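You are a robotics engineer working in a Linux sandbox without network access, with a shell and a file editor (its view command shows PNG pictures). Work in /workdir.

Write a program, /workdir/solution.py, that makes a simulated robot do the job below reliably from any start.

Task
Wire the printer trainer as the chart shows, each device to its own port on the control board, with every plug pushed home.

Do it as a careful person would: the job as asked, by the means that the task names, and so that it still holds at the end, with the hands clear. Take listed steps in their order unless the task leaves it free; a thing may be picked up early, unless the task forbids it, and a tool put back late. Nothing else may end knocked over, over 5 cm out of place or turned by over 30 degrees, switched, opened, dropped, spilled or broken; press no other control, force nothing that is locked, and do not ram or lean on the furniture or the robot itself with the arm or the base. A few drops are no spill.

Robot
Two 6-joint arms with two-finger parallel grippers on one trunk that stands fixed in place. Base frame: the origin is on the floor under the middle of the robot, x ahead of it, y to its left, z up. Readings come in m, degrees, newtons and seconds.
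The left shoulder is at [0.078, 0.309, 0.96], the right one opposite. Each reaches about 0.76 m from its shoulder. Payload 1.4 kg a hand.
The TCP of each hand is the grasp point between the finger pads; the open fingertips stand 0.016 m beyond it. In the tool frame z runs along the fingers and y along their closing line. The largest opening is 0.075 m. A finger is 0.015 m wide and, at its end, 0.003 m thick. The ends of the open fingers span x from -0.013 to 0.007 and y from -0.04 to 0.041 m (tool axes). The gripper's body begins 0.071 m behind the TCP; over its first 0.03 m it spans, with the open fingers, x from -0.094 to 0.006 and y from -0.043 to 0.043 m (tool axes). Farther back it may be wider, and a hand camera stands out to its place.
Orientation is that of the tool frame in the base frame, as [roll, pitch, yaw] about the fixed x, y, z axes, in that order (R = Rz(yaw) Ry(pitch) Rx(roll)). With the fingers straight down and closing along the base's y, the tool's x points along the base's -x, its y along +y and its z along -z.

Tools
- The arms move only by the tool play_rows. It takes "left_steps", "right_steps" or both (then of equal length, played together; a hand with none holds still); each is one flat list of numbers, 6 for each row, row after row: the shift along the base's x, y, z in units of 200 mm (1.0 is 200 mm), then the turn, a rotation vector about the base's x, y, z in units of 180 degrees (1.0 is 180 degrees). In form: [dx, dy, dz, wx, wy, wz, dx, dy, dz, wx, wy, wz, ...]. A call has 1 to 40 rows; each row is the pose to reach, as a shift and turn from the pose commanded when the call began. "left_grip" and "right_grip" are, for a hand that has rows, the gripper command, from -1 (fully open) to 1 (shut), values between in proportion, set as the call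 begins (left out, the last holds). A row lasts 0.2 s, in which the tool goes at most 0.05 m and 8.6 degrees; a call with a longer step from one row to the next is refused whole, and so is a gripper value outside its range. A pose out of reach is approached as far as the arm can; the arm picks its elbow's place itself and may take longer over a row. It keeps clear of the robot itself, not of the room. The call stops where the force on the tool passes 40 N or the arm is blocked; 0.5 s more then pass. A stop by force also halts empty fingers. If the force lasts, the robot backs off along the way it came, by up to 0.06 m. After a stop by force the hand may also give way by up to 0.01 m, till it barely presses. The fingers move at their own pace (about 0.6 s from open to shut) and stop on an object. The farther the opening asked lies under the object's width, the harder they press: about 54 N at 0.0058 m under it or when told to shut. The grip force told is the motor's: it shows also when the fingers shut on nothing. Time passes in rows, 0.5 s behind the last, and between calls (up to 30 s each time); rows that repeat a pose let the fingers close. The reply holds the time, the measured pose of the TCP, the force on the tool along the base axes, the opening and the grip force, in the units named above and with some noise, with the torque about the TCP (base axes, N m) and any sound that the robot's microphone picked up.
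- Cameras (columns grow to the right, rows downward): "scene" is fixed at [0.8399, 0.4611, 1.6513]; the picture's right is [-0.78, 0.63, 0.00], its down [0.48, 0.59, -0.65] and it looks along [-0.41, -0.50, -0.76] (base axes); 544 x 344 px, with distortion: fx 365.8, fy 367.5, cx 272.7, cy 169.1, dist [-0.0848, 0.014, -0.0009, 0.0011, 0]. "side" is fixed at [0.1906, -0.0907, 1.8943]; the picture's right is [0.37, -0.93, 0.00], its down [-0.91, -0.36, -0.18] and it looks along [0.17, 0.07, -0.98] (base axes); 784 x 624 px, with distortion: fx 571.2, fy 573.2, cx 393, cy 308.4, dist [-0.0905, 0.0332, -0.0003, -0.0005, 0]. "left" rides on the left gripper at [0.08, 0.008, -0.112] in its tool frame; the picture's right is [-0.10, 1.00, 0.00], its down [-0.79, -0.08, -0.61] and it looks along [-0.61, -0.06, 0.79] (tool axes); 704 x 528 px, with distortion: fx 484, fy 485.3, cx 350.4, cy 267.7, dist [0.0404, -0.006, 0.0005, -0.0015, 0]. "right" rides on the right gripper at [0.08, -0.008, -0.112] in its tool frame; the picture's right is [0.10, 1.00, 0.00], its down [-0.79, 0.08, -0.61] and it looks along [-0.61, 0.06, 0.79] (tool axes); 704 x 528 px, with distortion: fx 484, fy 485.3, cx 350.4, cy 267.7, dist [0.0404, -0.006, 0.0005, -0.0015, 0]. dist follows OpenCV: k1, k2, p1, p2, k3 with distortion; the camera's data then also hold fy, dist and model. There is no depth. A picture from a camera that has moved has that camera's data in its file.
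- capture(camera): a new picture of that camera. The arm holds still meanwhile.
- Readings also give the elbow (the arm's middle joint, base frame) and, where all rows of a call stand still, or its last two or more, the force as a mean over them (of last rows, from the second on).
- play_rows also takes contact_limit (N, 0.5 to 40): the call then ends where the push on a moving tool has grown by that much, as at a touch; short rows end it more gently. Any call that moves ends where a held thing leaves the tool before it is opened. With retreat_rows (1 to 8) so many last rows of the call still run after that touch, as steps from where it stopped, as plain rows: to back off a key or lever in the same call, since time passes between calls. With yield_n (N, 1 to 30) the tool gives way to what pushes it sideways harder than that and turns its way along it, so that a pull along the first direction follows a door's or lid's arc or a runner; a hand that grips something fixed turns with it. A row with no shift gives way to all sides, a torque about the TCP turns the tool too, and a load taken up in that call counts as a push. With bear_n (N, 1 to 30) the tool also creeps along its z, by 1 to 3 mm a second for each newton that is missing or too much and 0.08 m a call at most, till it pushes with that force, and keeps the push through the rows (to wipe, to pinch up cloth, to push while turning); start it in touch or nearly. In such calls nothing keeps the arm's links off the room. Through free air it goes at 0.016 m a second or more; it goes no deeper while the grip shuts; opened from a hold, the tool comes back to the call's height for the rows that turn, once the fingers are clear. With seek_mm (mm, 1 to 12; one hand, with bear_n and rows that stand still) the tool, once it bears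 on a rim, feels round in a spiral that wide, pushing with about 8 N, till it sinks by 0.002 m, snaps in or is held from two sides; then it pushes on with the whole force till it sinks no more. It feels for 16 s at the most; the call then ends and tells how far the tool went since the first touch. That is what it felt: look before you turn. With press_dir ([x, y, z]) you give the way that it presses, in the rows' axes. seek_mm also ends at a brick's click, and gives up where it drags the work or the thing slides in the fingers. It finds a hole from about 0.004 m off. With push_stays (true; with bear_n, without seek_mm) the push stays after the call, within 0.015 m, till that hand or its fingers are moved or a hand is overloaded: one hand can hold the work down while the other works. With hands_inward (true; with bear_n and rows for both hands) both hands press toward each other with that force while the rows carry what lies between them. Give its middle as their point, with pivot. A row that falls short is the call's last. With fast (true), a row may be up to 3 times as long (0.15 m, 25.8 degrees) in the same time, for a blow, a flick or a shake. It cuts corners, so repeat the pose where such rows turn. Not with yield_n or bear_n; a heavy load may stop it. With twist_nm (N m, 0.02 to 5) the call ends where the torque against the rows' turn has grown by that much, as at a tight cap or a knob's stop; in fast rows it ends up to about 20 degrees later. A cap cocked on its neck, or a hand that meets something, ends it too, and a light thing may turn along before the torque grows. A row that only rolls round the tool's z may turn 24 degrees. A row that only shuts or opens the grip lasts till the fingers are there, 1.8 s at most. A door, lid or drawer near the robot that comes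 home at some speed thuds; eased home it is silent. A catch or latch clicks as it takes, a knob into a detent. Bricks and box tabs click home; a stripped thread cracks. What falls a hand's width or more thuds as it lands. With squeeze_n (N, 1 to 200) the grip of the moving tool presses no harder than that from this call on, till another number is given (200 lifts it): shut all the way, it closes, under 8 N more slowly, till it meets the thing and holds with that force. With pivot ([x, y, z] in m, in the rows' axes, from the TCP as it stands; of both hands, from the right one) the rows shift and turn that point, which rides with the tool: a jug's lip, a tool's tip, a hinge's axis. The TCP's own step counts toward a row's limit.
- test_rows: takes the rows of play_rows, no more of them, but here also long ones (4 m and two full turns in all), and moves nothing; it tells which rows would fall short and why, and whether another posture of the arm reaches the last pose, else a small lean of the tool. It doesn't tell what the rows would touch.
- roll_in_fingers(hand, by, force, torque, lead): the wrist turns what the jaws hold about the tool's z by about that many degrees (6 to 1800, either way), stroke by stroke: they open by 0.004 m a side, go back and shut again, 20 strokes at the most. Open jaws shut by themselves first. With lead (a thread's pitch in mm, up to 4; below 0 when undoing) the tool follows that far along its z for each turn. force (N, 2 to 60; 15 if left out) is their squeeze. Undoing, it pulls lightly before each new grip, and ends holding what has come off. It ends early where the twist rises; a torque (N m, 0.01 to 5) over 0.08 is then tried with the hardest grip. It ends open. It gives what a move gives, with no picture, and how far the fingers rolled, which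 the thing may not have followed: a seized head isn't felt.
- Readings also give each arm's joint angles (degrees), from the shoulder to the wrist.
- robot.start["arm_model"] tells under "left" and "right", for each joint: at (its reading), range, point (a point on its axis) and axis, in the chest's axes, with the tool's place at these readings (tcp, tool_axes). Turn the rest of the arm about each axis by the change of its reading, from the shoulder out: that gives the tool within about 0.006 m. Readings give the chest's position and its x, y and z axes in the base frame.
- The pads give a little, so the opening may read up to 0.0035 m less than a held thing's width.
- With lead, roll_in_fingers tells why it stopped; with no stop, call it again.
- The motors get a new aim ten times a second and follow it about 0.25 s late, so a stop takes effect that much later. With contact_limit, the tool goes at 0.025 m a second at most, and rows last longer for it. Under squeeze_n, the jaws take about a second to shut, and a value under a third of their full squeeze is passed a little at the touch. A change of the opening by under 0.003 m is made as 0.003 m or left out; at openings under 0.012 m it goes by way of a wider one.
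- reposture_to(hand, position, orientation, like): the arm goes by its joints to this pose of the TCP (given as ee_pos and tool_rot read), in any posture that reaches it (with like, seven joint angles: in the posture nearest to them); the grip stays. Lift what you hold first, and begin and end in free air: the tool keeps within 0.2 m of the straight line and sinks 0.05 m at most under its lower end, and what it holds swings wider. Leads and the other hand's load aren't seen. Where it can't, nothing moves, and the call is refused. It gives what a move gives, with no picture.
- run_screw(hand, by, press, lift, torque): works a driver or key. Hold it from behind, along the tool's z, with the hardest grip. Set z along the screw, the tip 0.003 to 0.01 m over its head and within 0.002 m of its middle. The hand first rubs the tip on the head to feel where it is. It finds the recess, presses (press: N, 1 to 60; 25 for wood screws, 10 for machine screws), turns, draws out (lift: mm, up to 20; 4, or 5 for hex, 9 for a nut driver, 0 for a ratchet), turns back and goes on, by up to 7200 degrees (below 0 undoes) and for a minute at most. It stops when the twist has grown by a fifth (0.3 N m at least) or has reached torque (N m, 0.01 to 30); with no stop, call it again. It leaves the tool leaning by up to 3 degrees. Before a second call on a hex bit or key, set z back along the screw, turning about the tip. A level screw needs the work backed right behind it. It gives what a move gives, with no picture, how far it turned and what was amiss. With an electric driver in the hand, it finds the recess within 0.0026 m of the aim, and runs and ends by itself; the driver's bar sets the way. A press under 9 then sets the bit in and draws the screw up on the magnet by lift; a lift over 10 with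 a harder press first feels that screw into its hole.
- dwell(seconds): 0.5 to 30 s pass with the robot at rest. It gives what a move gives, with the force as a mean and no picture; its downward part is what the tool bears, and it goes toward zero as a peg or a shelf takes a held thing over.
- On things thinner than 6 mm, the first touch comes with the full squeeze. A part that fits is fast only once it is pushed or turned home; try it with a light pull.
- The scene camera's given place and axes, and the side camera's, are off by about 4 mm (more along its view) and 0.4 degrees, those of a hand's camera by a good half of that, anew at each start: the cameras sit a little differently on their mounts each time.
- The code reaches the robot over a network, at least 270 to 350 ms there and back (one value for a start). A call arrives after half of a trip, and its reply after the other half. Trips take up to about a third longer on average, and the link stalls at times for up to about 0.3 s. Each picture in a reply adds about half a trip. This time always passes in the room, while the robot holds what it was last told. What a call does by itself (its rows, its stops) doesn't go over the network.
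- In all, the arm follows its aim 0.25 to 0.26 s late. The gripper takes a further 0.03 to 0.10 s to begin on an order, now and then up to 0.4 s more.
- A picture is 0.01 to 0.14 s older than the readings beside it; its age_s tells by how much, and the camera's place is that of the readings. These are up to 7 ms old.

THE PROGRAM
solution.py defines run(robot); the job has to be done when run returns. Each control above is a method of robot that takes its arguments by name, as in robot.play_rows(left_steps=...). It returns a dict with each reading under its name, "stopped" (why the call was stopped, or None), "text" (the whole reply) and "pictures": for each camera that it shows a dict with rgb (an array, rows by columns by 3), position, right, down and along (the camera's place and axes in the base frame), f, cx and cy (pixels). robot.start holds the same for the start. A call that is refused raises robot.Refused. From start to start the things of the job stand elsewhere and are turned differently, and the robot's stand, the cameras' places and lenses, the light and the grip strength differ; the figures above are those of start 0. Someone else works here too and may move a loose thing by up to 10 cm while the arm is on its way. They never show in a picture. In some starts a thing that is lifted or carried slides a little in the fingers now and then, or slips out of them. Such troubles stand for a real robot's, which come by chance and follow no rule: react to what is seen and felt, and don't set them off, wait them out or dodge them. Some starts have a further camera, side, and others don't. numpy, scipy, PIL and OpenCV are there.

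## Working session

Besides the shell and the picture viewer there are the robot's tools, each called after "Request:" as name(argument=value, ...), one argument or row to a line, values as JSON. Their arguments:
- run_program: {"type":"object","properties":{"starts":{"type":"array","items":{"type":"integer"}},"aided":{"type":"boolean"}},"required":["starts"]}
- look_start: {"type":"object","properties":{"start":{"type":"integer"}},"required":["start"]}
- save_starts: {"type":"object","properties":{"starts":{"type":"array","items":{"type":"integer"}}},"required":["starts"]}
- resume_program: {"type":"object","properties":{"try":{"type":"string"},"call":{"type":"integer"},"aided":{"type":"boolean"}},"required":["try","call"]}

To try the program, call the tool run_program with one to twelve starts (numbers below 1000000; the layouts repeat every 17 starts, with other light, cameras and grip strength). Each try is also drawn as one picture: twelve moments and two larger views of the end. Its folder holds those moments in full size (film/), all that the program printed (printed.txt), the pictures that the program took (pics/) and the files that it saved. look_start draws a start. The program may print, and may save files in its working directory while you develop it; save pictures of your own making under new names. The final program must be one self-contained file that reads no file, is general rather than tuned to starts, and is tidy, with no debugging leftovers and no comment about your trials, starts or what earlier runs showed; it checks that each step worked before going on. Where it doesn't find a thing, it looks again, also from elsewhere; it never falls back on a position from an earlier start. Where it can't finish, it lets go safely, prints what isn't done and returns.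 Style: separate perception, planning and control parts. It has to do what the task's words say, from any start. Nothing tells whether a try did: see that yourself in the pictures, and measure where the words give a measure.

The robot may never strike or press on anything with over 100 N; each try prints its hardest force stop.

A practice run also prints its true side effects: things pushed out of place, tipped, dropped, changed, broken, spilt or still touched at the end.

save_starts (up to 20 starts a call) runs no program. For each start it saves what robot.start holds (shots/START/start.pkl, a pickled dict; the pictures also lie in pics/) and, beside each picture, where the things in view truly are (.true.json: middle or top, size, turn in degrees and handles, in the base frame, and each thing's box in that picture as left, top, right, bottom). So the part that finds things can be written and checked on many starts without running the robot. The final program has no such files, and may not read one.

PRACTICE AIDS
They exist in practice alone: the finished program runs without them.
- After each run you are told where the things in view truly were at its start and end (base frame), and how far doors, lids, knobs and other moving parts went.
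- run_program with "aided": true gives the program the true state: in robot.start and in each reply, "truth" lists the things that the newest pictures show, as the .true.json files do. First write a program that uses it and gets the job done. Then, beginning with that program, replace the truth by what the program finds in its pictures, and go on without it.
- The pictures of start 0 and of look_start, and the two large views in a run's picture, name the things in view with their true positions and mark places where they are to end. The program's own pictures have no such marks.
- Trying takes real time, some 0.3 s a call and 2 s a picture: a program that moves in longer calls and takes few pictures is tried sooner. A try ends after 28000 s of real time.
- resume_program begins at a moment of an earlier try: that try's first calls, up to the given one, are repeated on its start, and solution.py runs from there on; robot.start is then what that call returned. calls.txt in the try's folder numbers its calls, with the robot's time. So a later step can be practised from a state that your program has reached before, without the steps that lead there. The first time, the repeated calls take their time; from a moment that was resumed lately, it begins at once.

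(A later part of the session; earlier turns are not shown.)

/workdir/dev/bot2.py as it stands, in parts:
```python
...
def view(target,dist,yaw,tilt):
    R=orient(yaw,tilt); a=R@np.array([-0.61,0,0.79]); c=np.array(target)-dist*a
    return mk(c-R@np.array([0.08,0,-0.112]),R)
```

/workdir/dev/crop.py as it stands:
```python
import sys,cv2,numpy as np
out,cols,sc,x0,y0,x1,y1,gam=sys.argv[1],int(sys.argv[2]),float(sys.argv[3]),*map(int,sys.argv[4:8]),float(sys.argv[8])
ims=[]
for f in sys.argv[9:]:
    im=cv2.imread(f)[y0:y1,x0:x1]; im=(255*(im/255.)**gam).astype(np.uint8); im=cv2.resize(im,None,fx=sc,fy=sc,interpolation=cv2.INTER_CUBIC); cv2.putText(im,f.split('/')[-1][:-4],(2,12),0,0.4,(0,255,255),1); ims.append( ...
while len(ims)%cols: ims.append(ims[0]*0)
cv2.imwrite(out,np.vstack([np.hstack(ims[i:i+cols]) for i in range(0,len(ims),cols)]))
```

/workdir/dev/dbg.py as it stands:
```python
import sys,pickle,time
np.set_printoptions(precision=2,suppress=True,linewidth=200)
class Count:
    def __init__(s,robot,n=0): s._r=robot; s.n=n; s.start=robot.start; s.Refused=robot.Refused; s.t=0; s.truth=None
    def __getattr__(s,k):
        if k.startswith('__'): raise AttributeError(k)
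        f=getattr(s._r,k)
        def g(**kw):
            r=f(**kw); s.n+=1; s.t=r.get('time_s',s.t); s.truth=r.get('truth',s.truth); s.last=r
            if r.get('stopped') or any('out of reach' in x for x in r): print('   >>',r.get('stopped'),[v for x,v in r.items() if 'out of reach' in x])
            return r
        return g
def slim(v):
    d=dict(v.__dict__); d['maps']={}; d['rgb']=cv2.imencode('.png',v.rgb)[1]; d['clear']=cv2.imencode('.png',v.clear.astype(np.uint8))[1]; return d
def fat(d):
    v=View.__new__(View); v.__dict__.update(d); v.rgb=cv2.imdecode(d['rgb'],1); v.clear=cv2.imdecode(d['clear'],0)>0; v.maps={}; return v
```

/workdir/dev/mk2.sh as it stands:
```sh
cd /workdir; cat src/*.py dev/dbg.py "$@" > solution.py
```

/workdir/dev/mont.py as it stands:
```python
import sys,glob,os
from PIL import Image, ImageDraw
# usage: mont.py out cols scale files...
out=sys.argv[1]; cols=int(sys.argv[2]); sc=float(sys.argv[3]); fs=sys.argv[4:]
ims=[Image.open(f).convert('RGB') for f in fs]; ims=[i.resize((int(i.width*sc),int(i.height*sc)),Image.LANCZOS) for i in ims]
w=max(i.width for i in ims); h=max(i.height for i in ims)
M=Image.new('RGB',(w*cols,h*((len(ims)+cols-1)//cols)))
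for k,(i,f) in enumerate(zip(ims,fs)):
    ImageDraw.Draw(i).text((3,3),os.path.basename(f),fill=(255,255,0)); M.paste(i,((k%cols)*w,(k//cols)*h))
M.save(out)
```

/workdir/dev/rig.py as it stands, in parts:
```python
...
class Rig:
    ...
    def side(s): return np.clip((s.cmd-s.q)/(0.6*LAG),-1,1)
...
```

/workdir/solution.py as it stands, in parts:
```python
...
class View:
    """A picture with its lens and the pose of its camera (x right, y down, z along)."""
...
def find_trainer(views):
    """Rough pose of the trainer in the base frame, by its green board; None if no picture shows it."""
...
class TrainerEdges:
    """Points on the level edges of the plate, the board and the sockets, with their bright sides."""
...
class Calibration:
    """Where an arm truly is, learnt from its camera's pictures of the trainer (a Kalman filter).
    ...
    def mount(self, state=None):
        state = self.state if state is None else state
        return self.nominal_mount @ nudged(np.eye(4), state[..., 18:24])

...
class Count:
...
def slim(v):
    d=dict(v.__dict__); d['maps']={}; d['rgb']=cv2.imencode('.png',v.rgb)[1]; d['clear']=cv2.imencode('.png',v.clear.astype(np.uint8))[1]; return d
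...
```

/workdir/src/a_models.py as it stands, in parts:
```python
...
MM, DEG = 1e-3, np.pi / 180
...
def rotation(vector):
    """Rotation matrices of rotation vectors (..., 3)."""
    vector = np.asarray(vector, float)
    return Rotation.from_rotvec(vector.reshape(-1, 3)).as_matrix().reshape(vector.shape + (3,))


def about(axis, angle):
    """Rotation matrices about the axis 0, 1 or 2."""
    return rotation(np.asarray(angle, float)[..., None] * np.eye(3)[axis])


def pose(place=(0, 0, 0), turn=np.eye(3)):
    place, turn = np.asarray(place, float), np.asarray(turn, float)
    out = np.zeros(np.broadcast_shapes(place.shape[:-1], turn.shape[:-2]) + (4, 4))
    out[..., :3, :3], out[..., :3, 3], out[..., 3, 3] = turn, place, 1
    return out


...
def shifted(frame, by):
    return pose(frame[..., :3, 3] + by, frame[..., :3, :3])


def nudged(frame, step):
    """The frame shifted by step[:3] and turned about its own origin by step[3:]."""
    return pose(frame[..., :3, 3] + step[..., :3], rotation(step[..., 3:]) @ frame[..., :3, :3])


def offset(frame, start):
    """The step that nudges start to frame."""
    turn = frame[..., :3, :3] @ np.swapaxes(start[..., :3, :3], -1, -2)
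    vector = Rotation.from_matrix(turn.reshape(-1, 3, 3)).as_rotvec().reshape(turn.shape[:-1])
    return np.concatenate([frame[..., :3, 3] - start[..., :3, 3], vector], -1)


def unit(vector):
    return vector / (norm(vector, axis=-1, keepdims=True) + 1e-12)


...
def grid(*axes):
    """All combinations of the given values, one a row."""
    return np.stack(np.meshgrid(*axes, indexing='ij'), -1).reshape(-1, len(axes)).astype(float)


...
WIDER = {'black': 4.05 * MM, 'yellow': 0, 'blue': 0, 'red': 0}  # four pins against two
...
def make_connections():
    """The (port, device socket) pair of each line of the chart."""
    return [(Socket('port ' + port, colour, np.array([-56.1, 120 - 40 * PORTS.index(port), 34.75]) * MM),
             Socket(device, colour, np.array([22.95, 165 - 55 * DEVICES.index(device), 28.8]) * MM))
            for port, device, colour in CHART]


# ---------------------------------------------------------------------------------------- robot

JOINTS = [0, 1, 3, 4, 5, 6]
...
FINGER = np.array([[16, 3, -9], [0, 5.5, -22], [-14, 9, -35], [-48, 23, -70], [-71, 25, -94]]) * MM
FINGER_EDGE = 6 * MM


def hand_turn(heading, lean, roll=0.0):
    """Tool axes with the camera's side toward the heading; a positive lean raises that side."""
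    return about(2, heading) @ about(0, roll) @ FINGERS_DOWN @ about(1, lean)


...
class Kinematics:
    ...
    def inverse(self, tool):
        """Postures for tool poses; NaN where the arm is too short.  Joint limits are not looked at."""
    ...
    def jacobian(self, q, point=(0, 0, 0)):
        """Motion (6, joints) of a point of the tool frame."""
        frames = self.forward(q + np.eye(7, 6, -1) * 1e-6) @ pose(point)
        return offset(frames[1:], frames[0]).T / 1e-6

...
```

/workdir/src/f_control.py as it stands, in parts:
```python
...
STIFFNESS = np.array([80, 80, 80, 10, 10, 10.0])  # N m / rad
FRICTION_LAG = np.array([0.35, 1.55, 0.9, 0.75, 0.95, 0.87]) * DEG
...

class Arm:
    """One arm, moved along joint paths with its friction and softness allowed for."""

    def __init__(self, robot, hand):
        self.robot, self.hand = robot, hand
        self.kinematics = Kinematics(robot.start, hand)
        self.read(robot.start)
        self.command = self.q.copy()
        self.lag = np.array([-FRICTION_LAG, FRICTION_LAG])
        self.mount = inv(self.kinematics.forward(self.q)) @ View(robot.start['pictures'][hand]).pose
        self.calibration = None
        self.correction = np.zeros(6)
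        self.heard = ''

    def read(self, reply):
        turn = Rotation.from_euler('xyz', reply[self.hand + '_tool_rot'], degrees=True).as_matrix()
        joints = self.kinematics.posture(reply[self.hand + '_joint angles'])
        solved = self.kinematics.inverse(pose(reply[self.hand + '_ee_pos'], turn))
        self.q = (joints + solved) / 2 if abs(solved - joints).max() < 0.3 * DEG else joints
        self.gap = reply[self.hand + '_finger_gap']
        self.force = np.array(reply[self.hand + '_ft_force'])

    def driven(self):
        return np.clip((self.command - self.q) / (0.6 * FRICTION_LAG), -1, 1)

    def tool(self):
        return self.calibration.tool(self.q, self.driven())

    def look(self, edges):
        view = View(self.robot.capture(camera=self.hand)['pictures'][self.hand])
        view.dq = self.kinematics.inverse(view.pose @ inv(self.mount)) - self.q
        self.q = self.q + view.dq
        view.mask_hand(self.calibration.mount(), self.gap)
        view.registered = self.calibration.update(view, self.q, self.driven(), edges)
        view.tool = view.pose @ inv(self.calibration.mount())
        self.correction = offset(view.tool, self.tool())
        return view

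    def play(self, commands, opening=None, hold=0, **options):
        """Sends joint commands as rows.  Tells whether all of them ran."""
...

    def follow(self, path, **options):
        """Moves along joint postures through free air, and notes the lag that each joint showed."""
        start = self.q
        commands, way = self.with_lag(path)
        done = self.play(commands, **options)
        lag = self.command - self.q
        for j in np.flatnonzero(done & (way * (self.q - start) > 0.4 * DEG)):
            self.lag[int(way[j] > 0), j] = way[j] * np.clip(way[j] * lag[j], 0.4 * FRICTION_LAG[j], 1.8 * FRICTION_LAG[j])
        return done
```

```bash
cd /workdir && python3 - <<'E'
import re
p='src/a_models.py'; s=open(p).read()
s=s.replace('''"""Tool axes with the camera's side toward the heading; a positive lean raises that side."""''','''"""Tool axes with the camera looking toward the heading; a positive lean raises the camera's side."""''')
s=s.replace('''# ---------------------------------------------------------------------------------------- robot
''','''# ---------------------------------------------------------------------------------------- leads
# A plug's frame lies in the front face of its body: z along the nose, y along its width.

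NOSE_LENGTH, BODY_LENGTH, BOOT_LENGTH, PLUG_THICKNESS = 8 * MM, 20 * MM, 7 * MM, 12 * MM


def plug_width(colour):
    return 13 * MM + WIDER[colour]


def body_box(colour):
    half = np.array([PLUG_THICKNESS, plug_width(colour)]) / 2
    return np.array([[*-half, -BODY_LENGTH], [*half, 0]])


def nose_box(colour):
    half = np.array([6 * MM, 8 * MM + WIDER[colour]]) / 2
    return np.array([[*-half, 0], [*half, NOSE_LENGTH]])


def lying(direction):
    """Axes of a plug that lies flat with its nose toward the direction."""
    return about(2, direction) @ about(1, np.pi / 2) @ about(2, np.pi)


# ---------------------------------------------------------------------------------------- robot
''')
s=s.replace('''FINGER_EDGE = 6 * MM
''','''FINGER_EDGE = 6 * MM
PINCH = np.array([-2, 0, 9]) * MM  # middle of the finger pads' ends
''')
open(p,'w').write(s)
p='src/f_control.py'; s=open(p).read()
s=s.replace('''        return self.calibration.tool(self.q, self.driven())
''','''        return nudged(self.calibration.tool(self.q, self.driven()), self.correction)

    def posture(self, tool):
        q = self.calibration.posture(nudged(tool, -self.correction), margin=0)
        if np.isnan(q).any():
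            raise Setback('a pose is out of reach')
        return q
''')
s=s.replace('''        view.dq = self.kinematics.inverse(view.pose @ inv(self.mount)) - self.q
        self.q = self.q + view.dq
''','''        self.q = self.kinematics.inverse(view.pose @ inv(self.mount))
''')
s=s.replace("offset(view.tool, self.tool())","offset(view.tool, self.calibration.tool(self.q, self.driven()))")
s=s.replace('''class Arm:''','''class Setback(Exception):
    """A step did not come off as planned."""


class Arm:''')
s=s.replace("def follow(self, path, **options):","def follow(self, path, hold=2, **options):").replace("done = self.play(commands, **options)","done = self.play(commands, hold=hold, **options)")
s+='''
    def line(self, goal, step=8 * MM, **options):
        """Moves the tool straight to a pose, by this much a row."""
        start = self.tool()
        change = offset(goal, start)
        count = 1 + int(max(norm(change[:3]) / step, norm(change[3:]) / (6 * step)))
        return self.follow(self.posture(nudged(start, np.outer(np.arange(1, count + 1) / count, change))), **options)

    def settle(self, goal, tolerance, point=PINCH, tries=4):
        """Edges single joints on until a point of the tool is where the goal has it."""
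        for _ in range(tries):
            miss = offset(goal @ pose(point), self.tool() @ pose(point))
            if norm(miss[:3]) < tolerance and norm(miss[3:]) < 1.5 * DEG:
                break
            change = self.posture(goal) - self.posture(self.tool())
            way, lag = np.sign(change), self.command - self.q
            lead = np.maximum(lag * way, 0.92 * abs(np.where(way > 0, self.lag[1], self.lag[0])))
            moves = abs(change) > np.array([0.05, 0.06, 0.09, 0.12, 0.15, 0.4]) * DEG
            self.play(self.q + np.where(moves, change + way * lead, np.clip(lag, -FRICTION_LAG / 2, FRICTION_LAG / 2)), hold=2)

    def jaws(self, opening, squeeze=200, hold=3):
        self.play([], opening=opening, hold=hold, squeeze_n=squeeze)

    def pressing(self, q, force, point):
        """The command that makes a point of the tool bear with a force when the arm stands at q."""
        return q + np.asarray(force) @ self.kinematics.jacobian(q, point)[:3] / STIFFNESS
'''
open(p,'w').write(s)
E
cat > dev/e11.py <<'E'
def tplugs(robot,B):
    out=[]
    for t in robot.truth:
        if 'plug' in t['name']:
            out.append((t['name'].split()[0],np.array(t['centre'])-B,t['yaw'],t['tilt'],t['foot_top_z']))
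    return out
def run(robot):
    sys.stdout=open('out.txt','w',buffering=1); robot=Count(robot); log=[]
    socks=[s for c in make_connections() for s in c]; edges=TrainerEdges(socks); S={s.name:s for s in socks}
    B=find_trainer([View(p) for p in robot.start['pictures'].values()])
    Bt=np.array([t['centre'] for t in robot.start['truth'] if 'trainer' in t['name']][0]) if any('trainer' in t['name'] for t in robot.start['truth']) else None
    Bt=np.array([round((B[0,3]-0.01)/0.05)*0.05+0.01,round((B[1,3]-0.01)/0.05)*0.05+0.01,0.74]); print(Bt)
    a=Arm(robot,'right'); a.calibration=Calibration(a.kinematics,B,a.mount); s=-1
    def go(q,**k):
        a.correction*=0; a.follow(np.linspace(a.q,q,int(abs(q-a.q).max()/0.12)+2)[1:],**k)
    def look(tag=''):
        v=a.look(edges); log.append((tag,slim(v),robot.truth,a.calibration.mount(),a.gap)); return v
    def aim(target,dist,head,lean):
        g=grid(np.arange(-40,41,10),np.arange(-20,41,10),[-20,0,20],[-0.04,0,0.04,0.08]); R=hand_turn((head+g[:,0])*DEG,(lean+g[:,1])*DEG,g[:,2]*DEG)
        M=a.calibration.mount(); d=M[:3,:3]@unit(np.array([0,-0.3,1])); T=pose(target-(dist+g[:,3:4])*(R@d)-R@M[:3,3],R)
        q=a.calibration.posture(T); c=np.where(np.isnan(q[:,0])|(T[:,2,3]<0.1)|(T[:,0,3]>0.15)|(T[:,1,3]<-0.38),1e9,abs(g[:,0])/2+abs(g[:,1])+abs(g[:,2])*1.5+abs(g[:,3])*200)
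        go(q[c.argmin()]); v=look(); print('view',v.registered,v.share,a.correction*1e3)
    def near(p): return min(tplugs(robot,Bt),key=lambda t:norm(t[1]-p))
    def rep(tag,T=None):
        e=offset(a.tool(),T) if T is not None else np.zeros(6)
        print(tag,robot.n,'t',robot.t,'err',e[:3]*1e3,e[3:]/DEG,'gap',a.gap,'F',a.force,a.heard); a.heard=''
    def at(p,R): return pose(np.array(p)-R@PINCH,R)
    def show(tag):
        robot.capture(camera='side'); print('SIDE',robot.n,tag,[(np.round(t[1]*1e3).tolist(),t[2],t[3]) for t in tplugs(robot,Bt) if t[0]=='black' and not any(norm(t[1]-u[1])<0.002 for u in first)])
    def pick(p):
        _,c,yaw,tilt,_=near(p); R=lying((yaw+90)*DEG); P=pose(c+R[:,2]*0.0095,R)
        H=pose(PINCH,about(1,75*DEG))@pose([-0.002,0,0.0145]); T=P@inv(H)
        go(a.posture(shifted(T,[0,0,0.09])),opening=0.032,hold=0); a.line(shifted(T,[0,0,0.03])); look('hover'); rep('hover',shifted(T,[0,0,0.03]))
        a.line(T,step=0.005); rep('down',T); a.settle(T,0.0015); rep('settled',T)
        a.jaws(0,20,6); rep('shut',T); a.line(shifted(T,[0,0,0.05])); look('lifted'); inhand()
    def inhand():
        T=a.tool(); _,c,yaw,tilt,_=near(T[:3,3]); loc=(inv(T)@np.r_[c,1])[:3]
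        n=about(2,yaw*DEG)@np.array([0,np.sin(tilt*DEG),np.cos(tilt*DEG)])
        cands=[T[:3,:3].T@(n*[u,u,-1]*[1,1,1 if n[2]>=0 else -1]) for u in (1,-1)]
        print('   in hand',loc*1e3,yaw,tilt,[np.arctan2(m[0],m[2])/DEG for m in cands]); return loc,tilt
    def pivot():
        R=hand_turn(-90*DEG,-35*DEG); W=np.array([-0.09,-0.2,0])
        a.line(at(W+[0,-0.03,0.05],R),step=0.02,hold=0); T=at(W+[0,-0.025,0.023],R); a.line(T); a.settle(T,0.002); rep('wall',T)
        a.jaws(0,1,4)
        a.line(at(W+[0,0.021,0.027],R),step=0.003); look('pushed'); loc,tilt=inhand(); th=35-tilt; print('pinch',(a.tool()@np.r_[PINCH,1])[:3]*1e3)
        a.line(at(W+[0,-0.008,0.03],R),hold=0); a.jaws(0,200); a.line(at(W+[0,-0.01,0.08],R)); look('pivoted'); loc,tilt=inhand()
        return pose(loc*[1,0,1],about(1,(35-tilt)*DEG))@pose([0,0,0.0095])
    def put(H,seat):
        T=seat@inv(H); tip=(H@[0,0,0.008,1])[:3]
        a.line(shifted(T,[0,0,0.03])); Th=shifted(T,[0,0,0.013]); a.line(Th,step=0.005); look('over'); rep(' over',Th); a.settle(Th,0.0007,tip); rep(' settled',Th)
        a.line(shifted(T,[0,0,0.005]),step=0.004,hold=1); rep(' touch',T)
        q=a.posture(T); a.play([a.pressing(q,[0,0,-F],tip) for F in (6,9,12,15,18,20,22,24)],hold=1); ok='snap' in a.heard; rep(' push',T)
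        look('pushed'); inhand(); a.play(a.q,hold=1)
        return ok
    def pull(H):
        tip=(H@[0,0,0.008,1])[:3]; q=a.q.copy()
        for F in (10,16,20,24,28,32):
            a.play(a.pressing(q,[0,0,F],tip),hold=1)
            if 'pop' in a.heard: a.heard=''; return True
    try:
        first=tplugs(type('o',(),{'truth':robot.start['truth']}),Bt)
        a.play([],opening=0.0,hold=1)
        for t,d,head,lean in [((-0.04,s*0.06,0.02),0.33,0,0),((-0.04,s*0.1,0.02),0.28,-s*80,-10),((-0.02,s*0.14,0.02),0.27,-s*80,20),((-0.04,s*0.1,0.02),0.28,s*80,0)]:
            aim(np.array(t),d,head,lean)
        right=sorted([t[1] for t in first if t[0]=='black' and t[1][1]<0],key=lambda c:c[0]); robot.truth=robot.start['truth']
        if Bt[0]>0.5:
            pick(right[1]); T=a.tool()
            for z in (0.1,0.2,0.27):
                R=T[:3,:3]; a.line(at([-0.13,-0.24,z],R),step=0.02); show('z%g'%z); robot.capture(camera='scene')
            a.line(at([-0.17,-0.05,0.2],R),step=0.02); show('moved'); robot.capture(camera='scene')
            a.line(at([-0.17,0.02,0.05],R),step=0.02); a.line(at([-0.17,0.02,0.008],R)); show('down'); a.jaws(0.032); a.line(at([-0.17,0.02,0.12],R),step=0.02); show('released')
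            pick(np.array([-0.17,0.02,0.006])); R=hand_turn(0,15*DEG); a.line(at([-0.19,0.0,0.06],R),step=0.02);  a.line(at([-0.19,0.0,0.008],R)); show('down'); a.jaws(0.032); a.line(at([-0.19,0.0,0.12],R),step=0.02); show('released')
        else:
            pick(right[1]); H=pivot(); show('pivoted'); m=S['Y MOTOR'].mouth
            for head in (-90,90):
                seat=pose(m,hand_turn(head*DEG,0)); a.line(shifted(a.tool(),[0,0,0.03])); go(a.posture(shifted(seat@inv(H),[0,0,0.07])))
                ok=put(H,seat); show('head %d %s'%(head,ok))
                if ok: H=inv(a.tool())@seat; print('H',H[:3,3]*1e3,offset(H,np.eye(4))[3:]/DEG); H=pose(H[:3,3]*[1,0,1],about(1,offset(H,np.eye(4))[4])); print('pull',pull(H))
            for e in [(0,0.002,0,0,0,0),(0,-0.002,0,0,0,0),(0,0.003,0,0,0,0),(0.003,0,0,0,0,0),(0,0,0,6*DEG,0,0),(0,0,0,-6*DEG,0,0),(0,0,0,0,0,8*DEG),(0,0,0,0,5*DEG,0),(0,0,0,12*DEG,0,0),(0,0,0,0,0,0)]:
                e=np.array(e,float); print('TRIAL',e[:3]*1e3,e[3:]/DEG); k=pose([0,0,0.008]); ok=put(H,nudged(seat@inv(k)@k@pose([0,0,0]),e*[1,1,1,0,0,0])@pose(turn=seat[:3,:3].T@rotation(e[3:])@seat[:3,:3]) if not e[3:].any() else shifted(nudged(shifted(seat,[0,0,0.008])@k,e)@inv(k),[0,0,-0.008]))
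                if ok and e.any(): print('pull',pull(H))
            a.jaws(0.028); a.line(shifted(a.tool(),[0,0,0.12]),step=0.02); show('released'); aim(np.array([-0.05,-0.2,0]),0.33,0,0); aim(np.array([-0.05,-0.2,0]),0.33,80,0)
    finally:
        pickle.dump(log,open('log.pkl','wb'))
E
sh dev/mk2.sh dev/e11.py; python3 -c "
exec(open('/workdir/solution.py').read()); print(lying(0), hand_turn(np.pi,15*DEG)@about(1,75*DEG))"
```

```text
[[-0. -0.  1.]
 [ 0. -1.  0.]
 [ 1.  0.  0.]] [[-0. -0.  1.]
 [ 0. -1. -0.]
 [ 1.  0.  0.]]
```

Request:
run_program(
  starts=[0,4],
  aided=true,
)

```text
start 0: the program crashed; ended at 56 s after 32 calls; force stops 0; side effects: lead y b is still touched; picture: runs/015_start0/film.png
truly, at the start (base frame, m): black lead middle [0.337, 0.077, 0.743]; black plug middle [0.322, -0.02, 0.746], turned -177.0 degrees; black plug middle [0.362, -0.018, 0.746], turned -177.0 degrees; black lead middle [0.347, -0.504, 0.743]; black plug middle [0.368, -0.407, 0.746], turned -23.0 degrees; black plug middle [0.405, -0.423, 0.746], turned -23.0 degrees; black lead middle [0.469, 0.168, 0.743]; black plug middle [0.435, 0.076, 0.746], turned 171.0 degrees; black plug middle [0.474, 0.069, 0.746], turned 171.0 degrees; black lead middle [0.491, -0.567, 0.744]; black plug middle [0.472, -0.47, 0.746], turned 0.0 degrees; black plug middle [0.512, -0.47, 0.746], turned 0.0 degrees; yellow lead middle [0.568, 0.162, 0.743]; yellow plug middle [0.515, 0.079, 0.746], turned 159.0 degrees; yellow plug middle [0.552, 0.065, 0.746], turned 159.0 degrees; blue lead middle [0.535, -0.504, 0.743]
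truly, at the end (base frame, m): black lead middle [0.337, 0.077, 0.743]; black plug middle [0.322, -0.02, 0.746], turned -177.0 degrees; black plug middle [0.362, -0.018, 0.746], turned -177.0 degrees; black lead middle [0.299, -0.357, 0.876]; black plug middle [0.338, -0.409, 0.753], turned 38.0 degrees; black plug middle [0.343, -0.24, 0.941], turned -23.0 degrees; black lead middle [0.469, 0.168, 0.743]; black plug middle [0.435, 0.076, 0.746], turned 171.0 degrees; black plug middle [0.474, 0.069, 0.746], turned 171.0 degrees; black lead middle [0.491, -0.567, 0.744]; black plug middle [0.472, -0.47, 0.746], turned 0.0 degrees; black plug middle [0.512, -0.47, 0.746], turned 0.0 degrees; yellow lead middle [0.568, 0.162, 0.743]; yellow plug middle [0.515, 0.079, 0.746], turned 159.0 degrees; yellow plug middle [0.552, 0.065, 0.746], turned 159.0 degrees; blue lead middle [0.535, -0.504, 0.743]
Traceback (most recent call last):
  File "solution.py", line 691, in run
    a.line(at([-0.17,0.02,0.05],R),step=0.02); a.line(at([-0.17,0.02,0.008],R)); show('down'); a.jaws(0.032); a.line(at([-0.17,0.02,0.12],R),step=0.02); show('released')
    ~~~~~~^^^^^^^^^^^^^^^^^^^^^^^^^^^^^^^^^^^
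  File "solution.py", line 585, in line
    return self.follow(self.posture(nudged(start, np.outer(np.arange(1, count + 1) / count, change))), **options)
                       ~~~~~~~~~~~~^^^^^^^^^^^^^^^^^^^^^^^^^^^^^^^^^^^^^^^^^^^^^^^^^^^^^^^^^^^^^^^^^^
  File "solution.py", line 526, in posture
    raise Setback('a pose is out of reach')
<run_path>.Setback: a pose is out of reach

start 4: the program ran to its end; ended at 293 s after 185 calls; force stops 1, the hardest at 40 N; side effects: none; picture: runs/015_start4/film.png
truly, at the start (base frame, m): black lead middle [0.287, 0.069, 0.743]; black plug middle [0.297, -0.029, 0.746], turned -162.0 degrees; black plug middle [0.336, -0.016, 0.746], turned -162.0 degrees; black lead middle [0.404, -0.57, 0.743]; black plug middle [0.345, -0.491, 0.746], turned 25.0 degrees; black plug middle [0.381, -0.474, 0.746], turned 25.0 degrees; black lead middle [0.36, 0.148, 0.743]; black plug middle [0.367, 0.05, 0.746], turned -164.0 degrees; black plug middle [0.406, 0.06, 0.746], turned -164.0 degrees; black lead middle [0.472, -0.567, 0.743]; black plug middle [0.435, -0.475, 0.746], turned 10.0 degrees; black plug middle [0.474, -0.468, 0.746], turned 10.0 degrees; yellow lead middle [0.454, 0.145, 0.743]; yellow plug middle [0.471, 0.048, 0.746], turned -158.0 degrees; yellow plug middle [0.508, 0.063, 0.746], turned -158.0 degrees; blue lead middle [0.557, -0.557, 0.743]
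truly, at the end (base frame, m): black lead middle [0.287, 0.069, 0.743]; black plug middle [0.297, -0.029, 0.746], turned -162.0 degrees; black plug middle [0.336, -0.016, 0.746], turned -162.0 degrees; black lead middle [0.447, -0.224, 0.772]; black plug middle [0.509, -0.294, 0.76], turned -159.0 degrees; black plug middle [0.476, -0.324, 0.759], turned -154.0 degrees; black lead middle [0.36, 0.148, 0.743]; black plug middle [0.367, 0.05, 0.746], turned -164.0 degrees; black plug middle [0.406, 0.06, 0.746], turned -164.0 degrees; black lead middle [0.472, -0.567, 0.743]; black plug middle [0.435, -0.475, 0.746], turned 10.0 degrees; black plug middle [0.474, -0.468, 0.746], turned 10.0 degrees; yellow lead middle [0.454, 0.145, 0.743]; yellow plug middle [0.471, 0.048, 0.746], turned -158.0 degrees; yellow plug middle [0.508, 0.063, 0.746], turned -158.0 degrees; blue lead middle [0.557, -0.557, 0.743]
```

```bash
cd /workdir && cat runs/015_start0/out.txt; cut -c1-170 runs/015_start4/out.txt; ls runs/015_start0/pics runs/015_start4/pics | grep png | tr '\n' ' '
```

```text
[ 0.51 -0.19  0.74]
view True 0.9639423076923077 [-0.    0.   -0.   -0.03 -0.01  0.02]
view True 0.9913793103448276 [-0.06  0.27 -0.04 -0.27 -0.11  0.59]
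view True 1.0 [ 0.04  0.04  0.04 -0.46  0.37 -0.05]
view True 0.9907834101382489 [-0.05 -0.03 -0.01  0.04 -0.15  0.  ]
hover 12 t 24.4 err [ 1.17 -2.32  0.52] [ 0.25 -0.57 -0.48] gap 0.032 F [-1.3 -1.6  2.2] 
down 13 t 27.8 err [-3.3  -2.35  0.03] [ 0.04  0.33 -0.38] gap 0.032 F [-0.9 -0.8  5.1] 
settled 17 t 34.0 err [-1.31  2.55  0.03] [0.2  0.29 0.36] gap 0.032 F [ 5.2 -2.5 -2.6] 
shut 18 t 37.1 err [-4.47  4.8   0.25] [0.73 0.88 0.33] gap 0.0166 F [ 3.8 -2.   0.1] 
   in hand [-4.38 -0.18 11.13] -23.0 89 [np.float64(73.91696010055603), np.float64(-104.08302076606822)]
SIDE 22 z0.1 [([-144.0, -216.0, 8.0], -24.0, 87), ([-128.0, -239.0, 99.0], -22.0, 90)]
SIDE 25 z0.2 [([-146.0, -214.0, 13.0], -8.0, 58), ([-130.0, -241.0, 197.0], -23.0, 90)]
SIDE 28 z0.27 [([-160.0, -241.0, 17.0], 63.0, 36), ([-128.0, -244.0, 268.0], -22.0, 89)]
SIDE 31 moved [([-172.0, -220.0, 13.0], 42.0, 52), ([-168.0, -49.0, 202.0], -23.0, 90)]
[ 0.46 -0.24  0.74]
view True 0.9436274509803921 [-0.01 -0.01 -0.01  0.03 -0.14 -0.07]
view True 0.9451476793248945 [ 0.02  0.03  0.2  -0.18 -0.43 -0.04]
view True 0.9663461538461539 [-0.07 -0.63 -0.13  0.24 -0.29 -2.29]
view True 0.9952830188679245 [-0.1   0.22  0.1  -0.12  0.26  1.51]
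hover 12 t 22.0 err [-2.07 -0.25 -2.64] [0.87 0.02 0.32] gap 0.032 F [-0.2 -0.4  1.7] 
down 13 t 25.0 err [ 0.18 -2.12  1.6 ] [ 0.19  0.02 -0.19] gap 0.032 F [ 1.9 -3.5  5.5] 
settled 17 t 30.7 err [ 0.04 -1.51  1.26] [-0.06 -0.17 -0.05] gap 0.032 F [ 4.6 -6.1  6.7] 
shut 18 t 33.9 err [-1.86 -1.51  1.31] [-0.41  0.31  0.14] gap 0.0166 F [ 1.  -3.6  7.1] 
   in hand [ 4.09 -0.19 13.98] 25.0 91 [np.float64(73.80492644953806), np.float64(-104.19521341286406)]
wall 23 t 43.3 err [1.17 0.36 0.04] [-0.08 -0.11  0.24] gap 0.0166 F [-1.6 -1.1  1.5] 
   in hand [-4.29 -0.11 19.73] 0.0 17 [np.float64(55.24603018001164), np.float64(21.24843275755576)]
pinch [ -90.82 -190.56   33.01]
   in hand [-3.68  0.98 18.79] 1.0 14 [np.float64(48.72017255307764), np.float64(20.723125464234556)]
SIDE 31 pivoted [([-125.0, -246.0, 24.0], 29.0, 5), ([-89.0, -216.0, 73.0], 0.0, 14)]
 over 36 t 66.0 err [0.15 1.51 0.09] [0.45 0.07 0.2 ] gap 0.0158 F [0.6 0.1 2.3] 
 settled 40 t 72.2 err [-1.08 -0.09 -1.71] [0.03 0.22 0.03] gap 0.0158 F [-1.6  0.3 -3.6] 
 touch 41 t 73.6 err [-1.85  0.1   7.65] [0.07 0.01 0.07] gap 0.0158 F [ 2.4 -0.4  6.2] 
 push 42 t 76.2 err [-2.71  1.17  5.72] [0.42 0.36 0.08] gap 0.0158 F [-2.6  0.5 25.8] 
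   in hand [-3.59 -0.85 20.43] 0.0 0 [np.float64(20.787821911887683), np.float64(20.787821911887683)]
SIDE 45 head -90 False [([-32.0, -184.0, 29.0], 28.0, 21), ([20.0, -112.0, 46.0], 0.0, 0)]
 over 50 t 92.0 err [1.18 0.84 0.52] [-0.22 -0.17  0.19] gap 0.0158 F [ 0.3 -1.4  2.1] 
 settled 54 t 98.2 err [ 0.8   0.3  -0.05] [-0.02 -0.09  0.07] gap 0.0158 F [ 1.  -0.4 -3.2] 
 touch 55 t 99.9 err [-0.42  2.01  7.67] [0.07 0.05 0.2 ] gap 0.0158 F [-0.7 -0.3  3.5] 
   >> stopped in row 7 (right hand): the force on the tool passed its limit at 40 N (the readings are from after the stop); the commanded pose is now the measured one []
 push 56 t 102.0 err [ 0.79 -0.67 -0.66] [-0.28  0.06  0.05] gap 0.0158 F [-0.2 -0.4  2.6] snap
   in hand [-3.62 -0.3  19.04] 179.0 0 [np.float64(20.79709349546631), np.float64(20.79709349546631)]
SIDE 59 head 90 True [([57.0, -52.0, 31.0], -150.0, 16), ([23.0, -110.0, 38.0], 179.0, 0)]
H [ 0.46  1.12 27.19] [ 0.1  20.73  0.2 ]
pull True
TRIAL [0. 2. 0.] [0. 0. 0.]
 over 65 t 111.8 err [-2.49 -1.69 -1.69] [ 0.11 -0.28 -0.21] gap 0.0158 F [-0.3 -0.9  2.3] 
 settled 69 t 118.0 err [-0.05 -0.08  0.08] [0.12 0.01 0.14] gap 0.0158 F [ 4.9 -1.4 -0.2] 
 touch 70 t 119.7 err [-0.41  1.05  8.35] [0.17 0.36 0.15] gap 0.0158 F [-1.5  0.4  4.9] 
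 push 71 t 122.3 err [-3.98  0.04  4.6 ] [0.06 0.89 0.06] gap 0.0158 F [-0.8  0.  26.4] 
   in hand [-3.12 -0.52 20.02] 179.0 0 [np.float64(20.890165258482213), np.float64(20.890165258482213)]
TRIAL [ 0. -2.  0.] [0. 0. 0.]
 over 76 t 128.1 err [-2.61  1.82 -3.42] [0.26 0.49 0.16] gap 0.0158 F [ 0.8 -0.1  2.1] 
 settled 80 t 134.3 err [-0.94  0.18  0.46] [-0.17  0.02  0.21] gap 0.0158 F [-7.4  1.2 -0.6] 
 touch 81 t 135.9 err [ 0.35 -0.81  8.17] [-0.19 -0.27  0.05] gap 0.0158 F [0.  0.6 4.7] 
 push 82 t 138.5 err [-0.64 -0.94  6.01] [-0.34  0.04  0.09] gap 0.0158 F [-3.5  0.7 26.7] 
   in hand [-2.72  0.15 19.91] 179.0 0 [np.float64(20.503415372783714), np.float64(20.503415372783714)]
TRIAL [0. 3. 0.] [0. 0. 0.]
 over 87 t 144.3 err [ 0.15  0.18 -1.15] [-0.13 -0.14  0.09] gap 0.0158 F [-0.3 -1.4  3.5] 
 settled 91 t 150.6 err [-2.02  0.17 -3.36] [ 0.16  0.19 -0.01] gap 0.0158 F [ 8.  -1.4 -0.7] 
 touch 92 t 152.0 err [0.01 0.65 7.66] [ 0.22 -0.08  0.1 ] gap 0.0158 F [-9.2  1.   2.4] 
 push 93 t 154.6 err [-2.84 -0.29  4.96] [ 0.01  0.4  -0.  ] gap 0.0158 F [ 2.2 -0.8 26.6] 
   in hand [-2.55  0.   19.89] 180.0 0 [np.float64(20.84615895644575), np.float64(20.84615895644575)]
TRIAL [3. 0. 0.] [0. 0. 0.]
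 over 98 t 160.4 err [-3.7 -0.9 -4.1] [-0.17  0.71 -0.11] gap 0.0158 F [0.  0.5 2.6] 
 settled 102 t 166.7 err [-0.66  1.35  0.6 ] [ 0.38  0.01 -0.01] gap 0.0158 F [ 7.2 -1.6 -1.2] 
 touch 103 t 168.3 err [1.98 0.87 8.39] [ 0.27 -0.37  0.  ] gap 0.0158 F [-2.1  0.3  5.5] 
 push 104 t 170.9 err [-0.76  1.7   5.27] [0.12 0.18 0.15] gap 0.0158 F [-1.4 -0.2 25.7] 
   in hand [-2.52 -0.63 19.87] 180.0 0 [np.float64(20.94141041465138), np.float64(20.94141041465138)]
TRIAL [0. 0. 0.] [6. 0. 0.]
 over 109 t 176.7 err [-0.66  2.56 -3.1 ] [0.08 0.02 0.74] gap 0.0158 F [ 0.7 -0.2  1.5] 
 settled 113 t 182.9 err [-0.09 -0.98 -0.39] [-0.03  0.04  0.06] gap 0.0158 F [-7.8  2.3  1. ] 
 touch 114 t 184.3 err [ 2.02 -0.24  8.  ] [-0.19 -0.54  0.15] gap 0.0158 F [-1.5 -0.4  3.2] 
 push 115 t 187.0 err [ 0.2  -0.77 -1.04] [-0.32 -0.06  0.25] gap 0.0158 F [-0.7 -0.6 23.2] snap
   in hand [-2.85 -0.13 19.57] 180.0 6 [np.float64(32.53652313948633), np.float64(20.53639319405666)]
pull True
TRIAL [0. 0. 0.] [-6.  0.  0.]
 over 123 t 196.8 err [-0.48 -0.77 -0.01] [-0.06  0.15 -0.01] gap 0.0158 F [ 0.9 -0.9  1.9] 
 settled 127 t 203.1 err [ 1.72 -0.36  3.11] [-0.1  -0.61  0.12] gap 0.0158 F [ 8.4 -1.9 -0.8] 
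 touch 128 t 204.7 err [-0.09 -0.57  8.22] [-0.3  -0.42  0.15] gap 0.0158 F [ 0.  -0.4  3.1] 
 push 129 t 207.3 err [-0.91 -1.89 -0.03] [-0.33  0.08  0.03] gap 0.0158 F [-2.7  0.5 24.1] 
   in hand [-3.17 -0.39 19.2 ] 180.0 6 [np.float64(20.47999982822853), np.float64(8.47988877326674)]
TRIAL [0. 0. 0.] [0. 0. 8.]
 over 134 t 212.9 err [-0.26 -1.2  -9.48] [-0.14  0.09 -0.2 ] gap 0.0158 F [ 5.9  0.6 -7.3] 
 settled 138 t 219.3 err [-0.14 -0.37  3.27] [-0.07 -0.25 -0.1 ] gap 0.0158 F [0.8 0.1 1. ] pop
 touch 139 t 221.0 err [ 3.34 -0.07 11.17] [-0.07 -1.09 -0.04] gap 0.0158 F [-0.3 -1.1  2. ] 
 push 140 t 223.6 err [ 1.29 -0.28  5.1 ] [-0.33 -0.45  0.08] gap 0.0158 F [-1.9  0.5 25.9] 
   in hand [-3.55  0.12 19.64] -172.0 0 [np.float64(20.39319490028526), np.float64(20.39319490028526)]
TRIAL [0. 0. 0.] [0. 5. 0.]
 over 145 t 229.9 err [-0.21 -0.56  2.09] [ 0.01 -0.26  0.03] gap 0.0158 F [-0.5  0.5  2.8] 
 settled 149 t 236.1 err [ 1.89 -0.48  0.98] [-0.15 -0.53  0.2 ] gap 0.0158 F [-3.1  0.6  0.9] 
 touch 150 t 237.8 err [ 0.31 -1.41  8.38] [-0.33  0.12 -0.07] gap 0.0158 F [-0.1 -0.6  3.4] 
 push 151 t 240.4 err [ 0.64 -2.26 -1.16] [-0.46 -0.26 -0.06] gap 0.0158 F [-2.3  1.2 23.5] snap
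   in hand [-3.53 -0.15 19.67] 180.0 5 [np.float64(25.435582320697772), np.float64(15.402532205361036)]
pull True
TRIAL [0. 0. 0.] [12.  0.  0.]
 over 159 t 250.3 err [ 2.02 -0.8  -1.04] [-0.05 -0.92  0.25] gap 0.0158 F [ 0.1 -0.6  2.2] 
 settled 163 t 256.5 err [ 4.12 -0.88  1.72] [-0.35 -1.04 -0.01] gap 0.0158 F [ 7.8 -3.1 -1.7] 
 touch 164 t 258.1 err [ 2.15 -1.76  7.41] [-0.23 -0.44 -0.13] gap 0.0158 F [ 1.3 -0.8  3.4] 
 push 165 t 260.7 err [ 0.97 -1.43  2.22] [-0.53 -0.11  0.1 ] gap 0.0158 F [-2.6  0.3 24.5] 
   in hand [-3.82  0.08 18.48] 180.0 13 [np.float64(45.30181972875322), np.float64(19.301634916410922)]
TRIAL [0. 0. 0.] [0. 0. 0.]
 over 170 t 266.9 err [-0.71 -0.98  0.36] [ 0.14 -0.03 -0.04] gap 0.0158 F [ 1.1 -0.3  2.5] 
 settled 174 t 273.1 err [-1.87 -0.37 -1.81] [-0.05  0.22  0.16] gap 0.0158 F [ 2.5  0.1 -2.7] 
 touch 175 t 274.6 err [1.45 0.49 7.89] [ 0.04 -0.25 -0.01] gap 0.0158 F [-0.2 -1.3  3.2] 
 push 176 t 277.2 err [-0.7  -0.25  5.51] [ 0.02  0.12 -0.15] gap 0.0158 F [-0.9 -0.3 26.1] 
   in hand [-3.03  0.18 19.75] 180.0 1 [np.float64(21.897579970214867), np.float64(19.897544967619876)]
SIDE 181 released [([49.0, -54.0, 20.0], -159.0, 75), ([16.0, -84.0, 19.0], -154.0, 83)]
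view True 0.9392712550607287 [ 0.14  0.39 -0.11  1.49 -0.31  0.96]
view True 0.9429824561403509 [-0.43  0.37  0.22  1.97  0.72 -0.36]
000_left.png 000_right.png 000_scene.png 000_side.png 003_right.png 006_right.png 009_right.png 012_right.png 016_right.png 026_right.png 029_side.png 030_scene.png 032_side.png 033_scene.png 035_side.png 036_scene.png 038_side.png 039_scene.png 000_left.png 000_right.png 000_scene.png 000_side.png 003_right.png 006_right.png 008_right.png 011_right.png 015_right.png 025_right.png 033_right.png 039_right.png 040_side.png 046_right.png 055_right.png 057_side.png 064_right.png 073_right.png 075_side.png 083_right.png 091_right.png 096_right.png 104_right.png 109_right.png 117_right.png 122_right.png 130_right.png 134_right.png 142_right.png 150_right.png 158_right.png 163_right.png 171_right.png 175_right.png 183_right.png 191_right.png 198_right.png 203_right.png 210_right.png 215_side.png 217_right.png 219_right.png 
```

```bash
cd /workdir && python3 dev/crop.py /tmp/m.png 3 1.6 330 150 730 480 0.7 runs/015_start0/pics/0{29,32,35,38}_side.png runs/015_start4/pics/{040,057,075,215}_side.png; python3 dev/mont.py /tmp/m2.png 3 0.9 runs/015_start4/pics/{039,046,055,064,217,219}_right.png
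cat > dev/e12.py <<'E'
def run(robot):
    sys.stdout=open('out.txt','w',buffering=1); robot=Count(robot); log=[]
    a=Arm(robot,'right'); K=a.kinematics; L=FRICTION_LAG
    def play(tag,c,hold=0):
        c=np.reshape(c,(-1,6)); t=robot.t; c0=a.command.copy(); a.play(c,hold=hold); log.append((tag,t,robot.t,c0,c,hold,a.q.copy(),a.force))
    q0=K.inverse(pose([0.46,-0.3,0.90],hand_turn(80*DEG,-20*DEG)))
    a.follow(np.linspace(a.q,q0-6*DEG,12)[1:])
    play('big',np.linspace(q0-6*DEG,q0,6)[1:]+L)
    for i in range(8): play('hold',a.command)
    n=a.q.copy()
    for i in range(4): play('neutral',n)
    for s in (1,-1,1):
        n=a.q.copy()
        for f in np.arange(0.5,1.85,0.1): play('stair%d'%s,n+s*f*L)
        play('neutral',a.q); play('neutral',a.command)
    for rows in (1,2,4):
        for f in (1.0,1.2,1.5):
            for s in (1,1,-1,-1):
                n=a.q.copy(); play('pulse %d %.1f %d'%(rows,f,s),[n+s*f*L]*rows+[n],hold=1)
    pickle.dump(log,open('log.pkl','wb'))
E
sh dev/mk2.sh dev/e12.py
```

```text
(no output)
```

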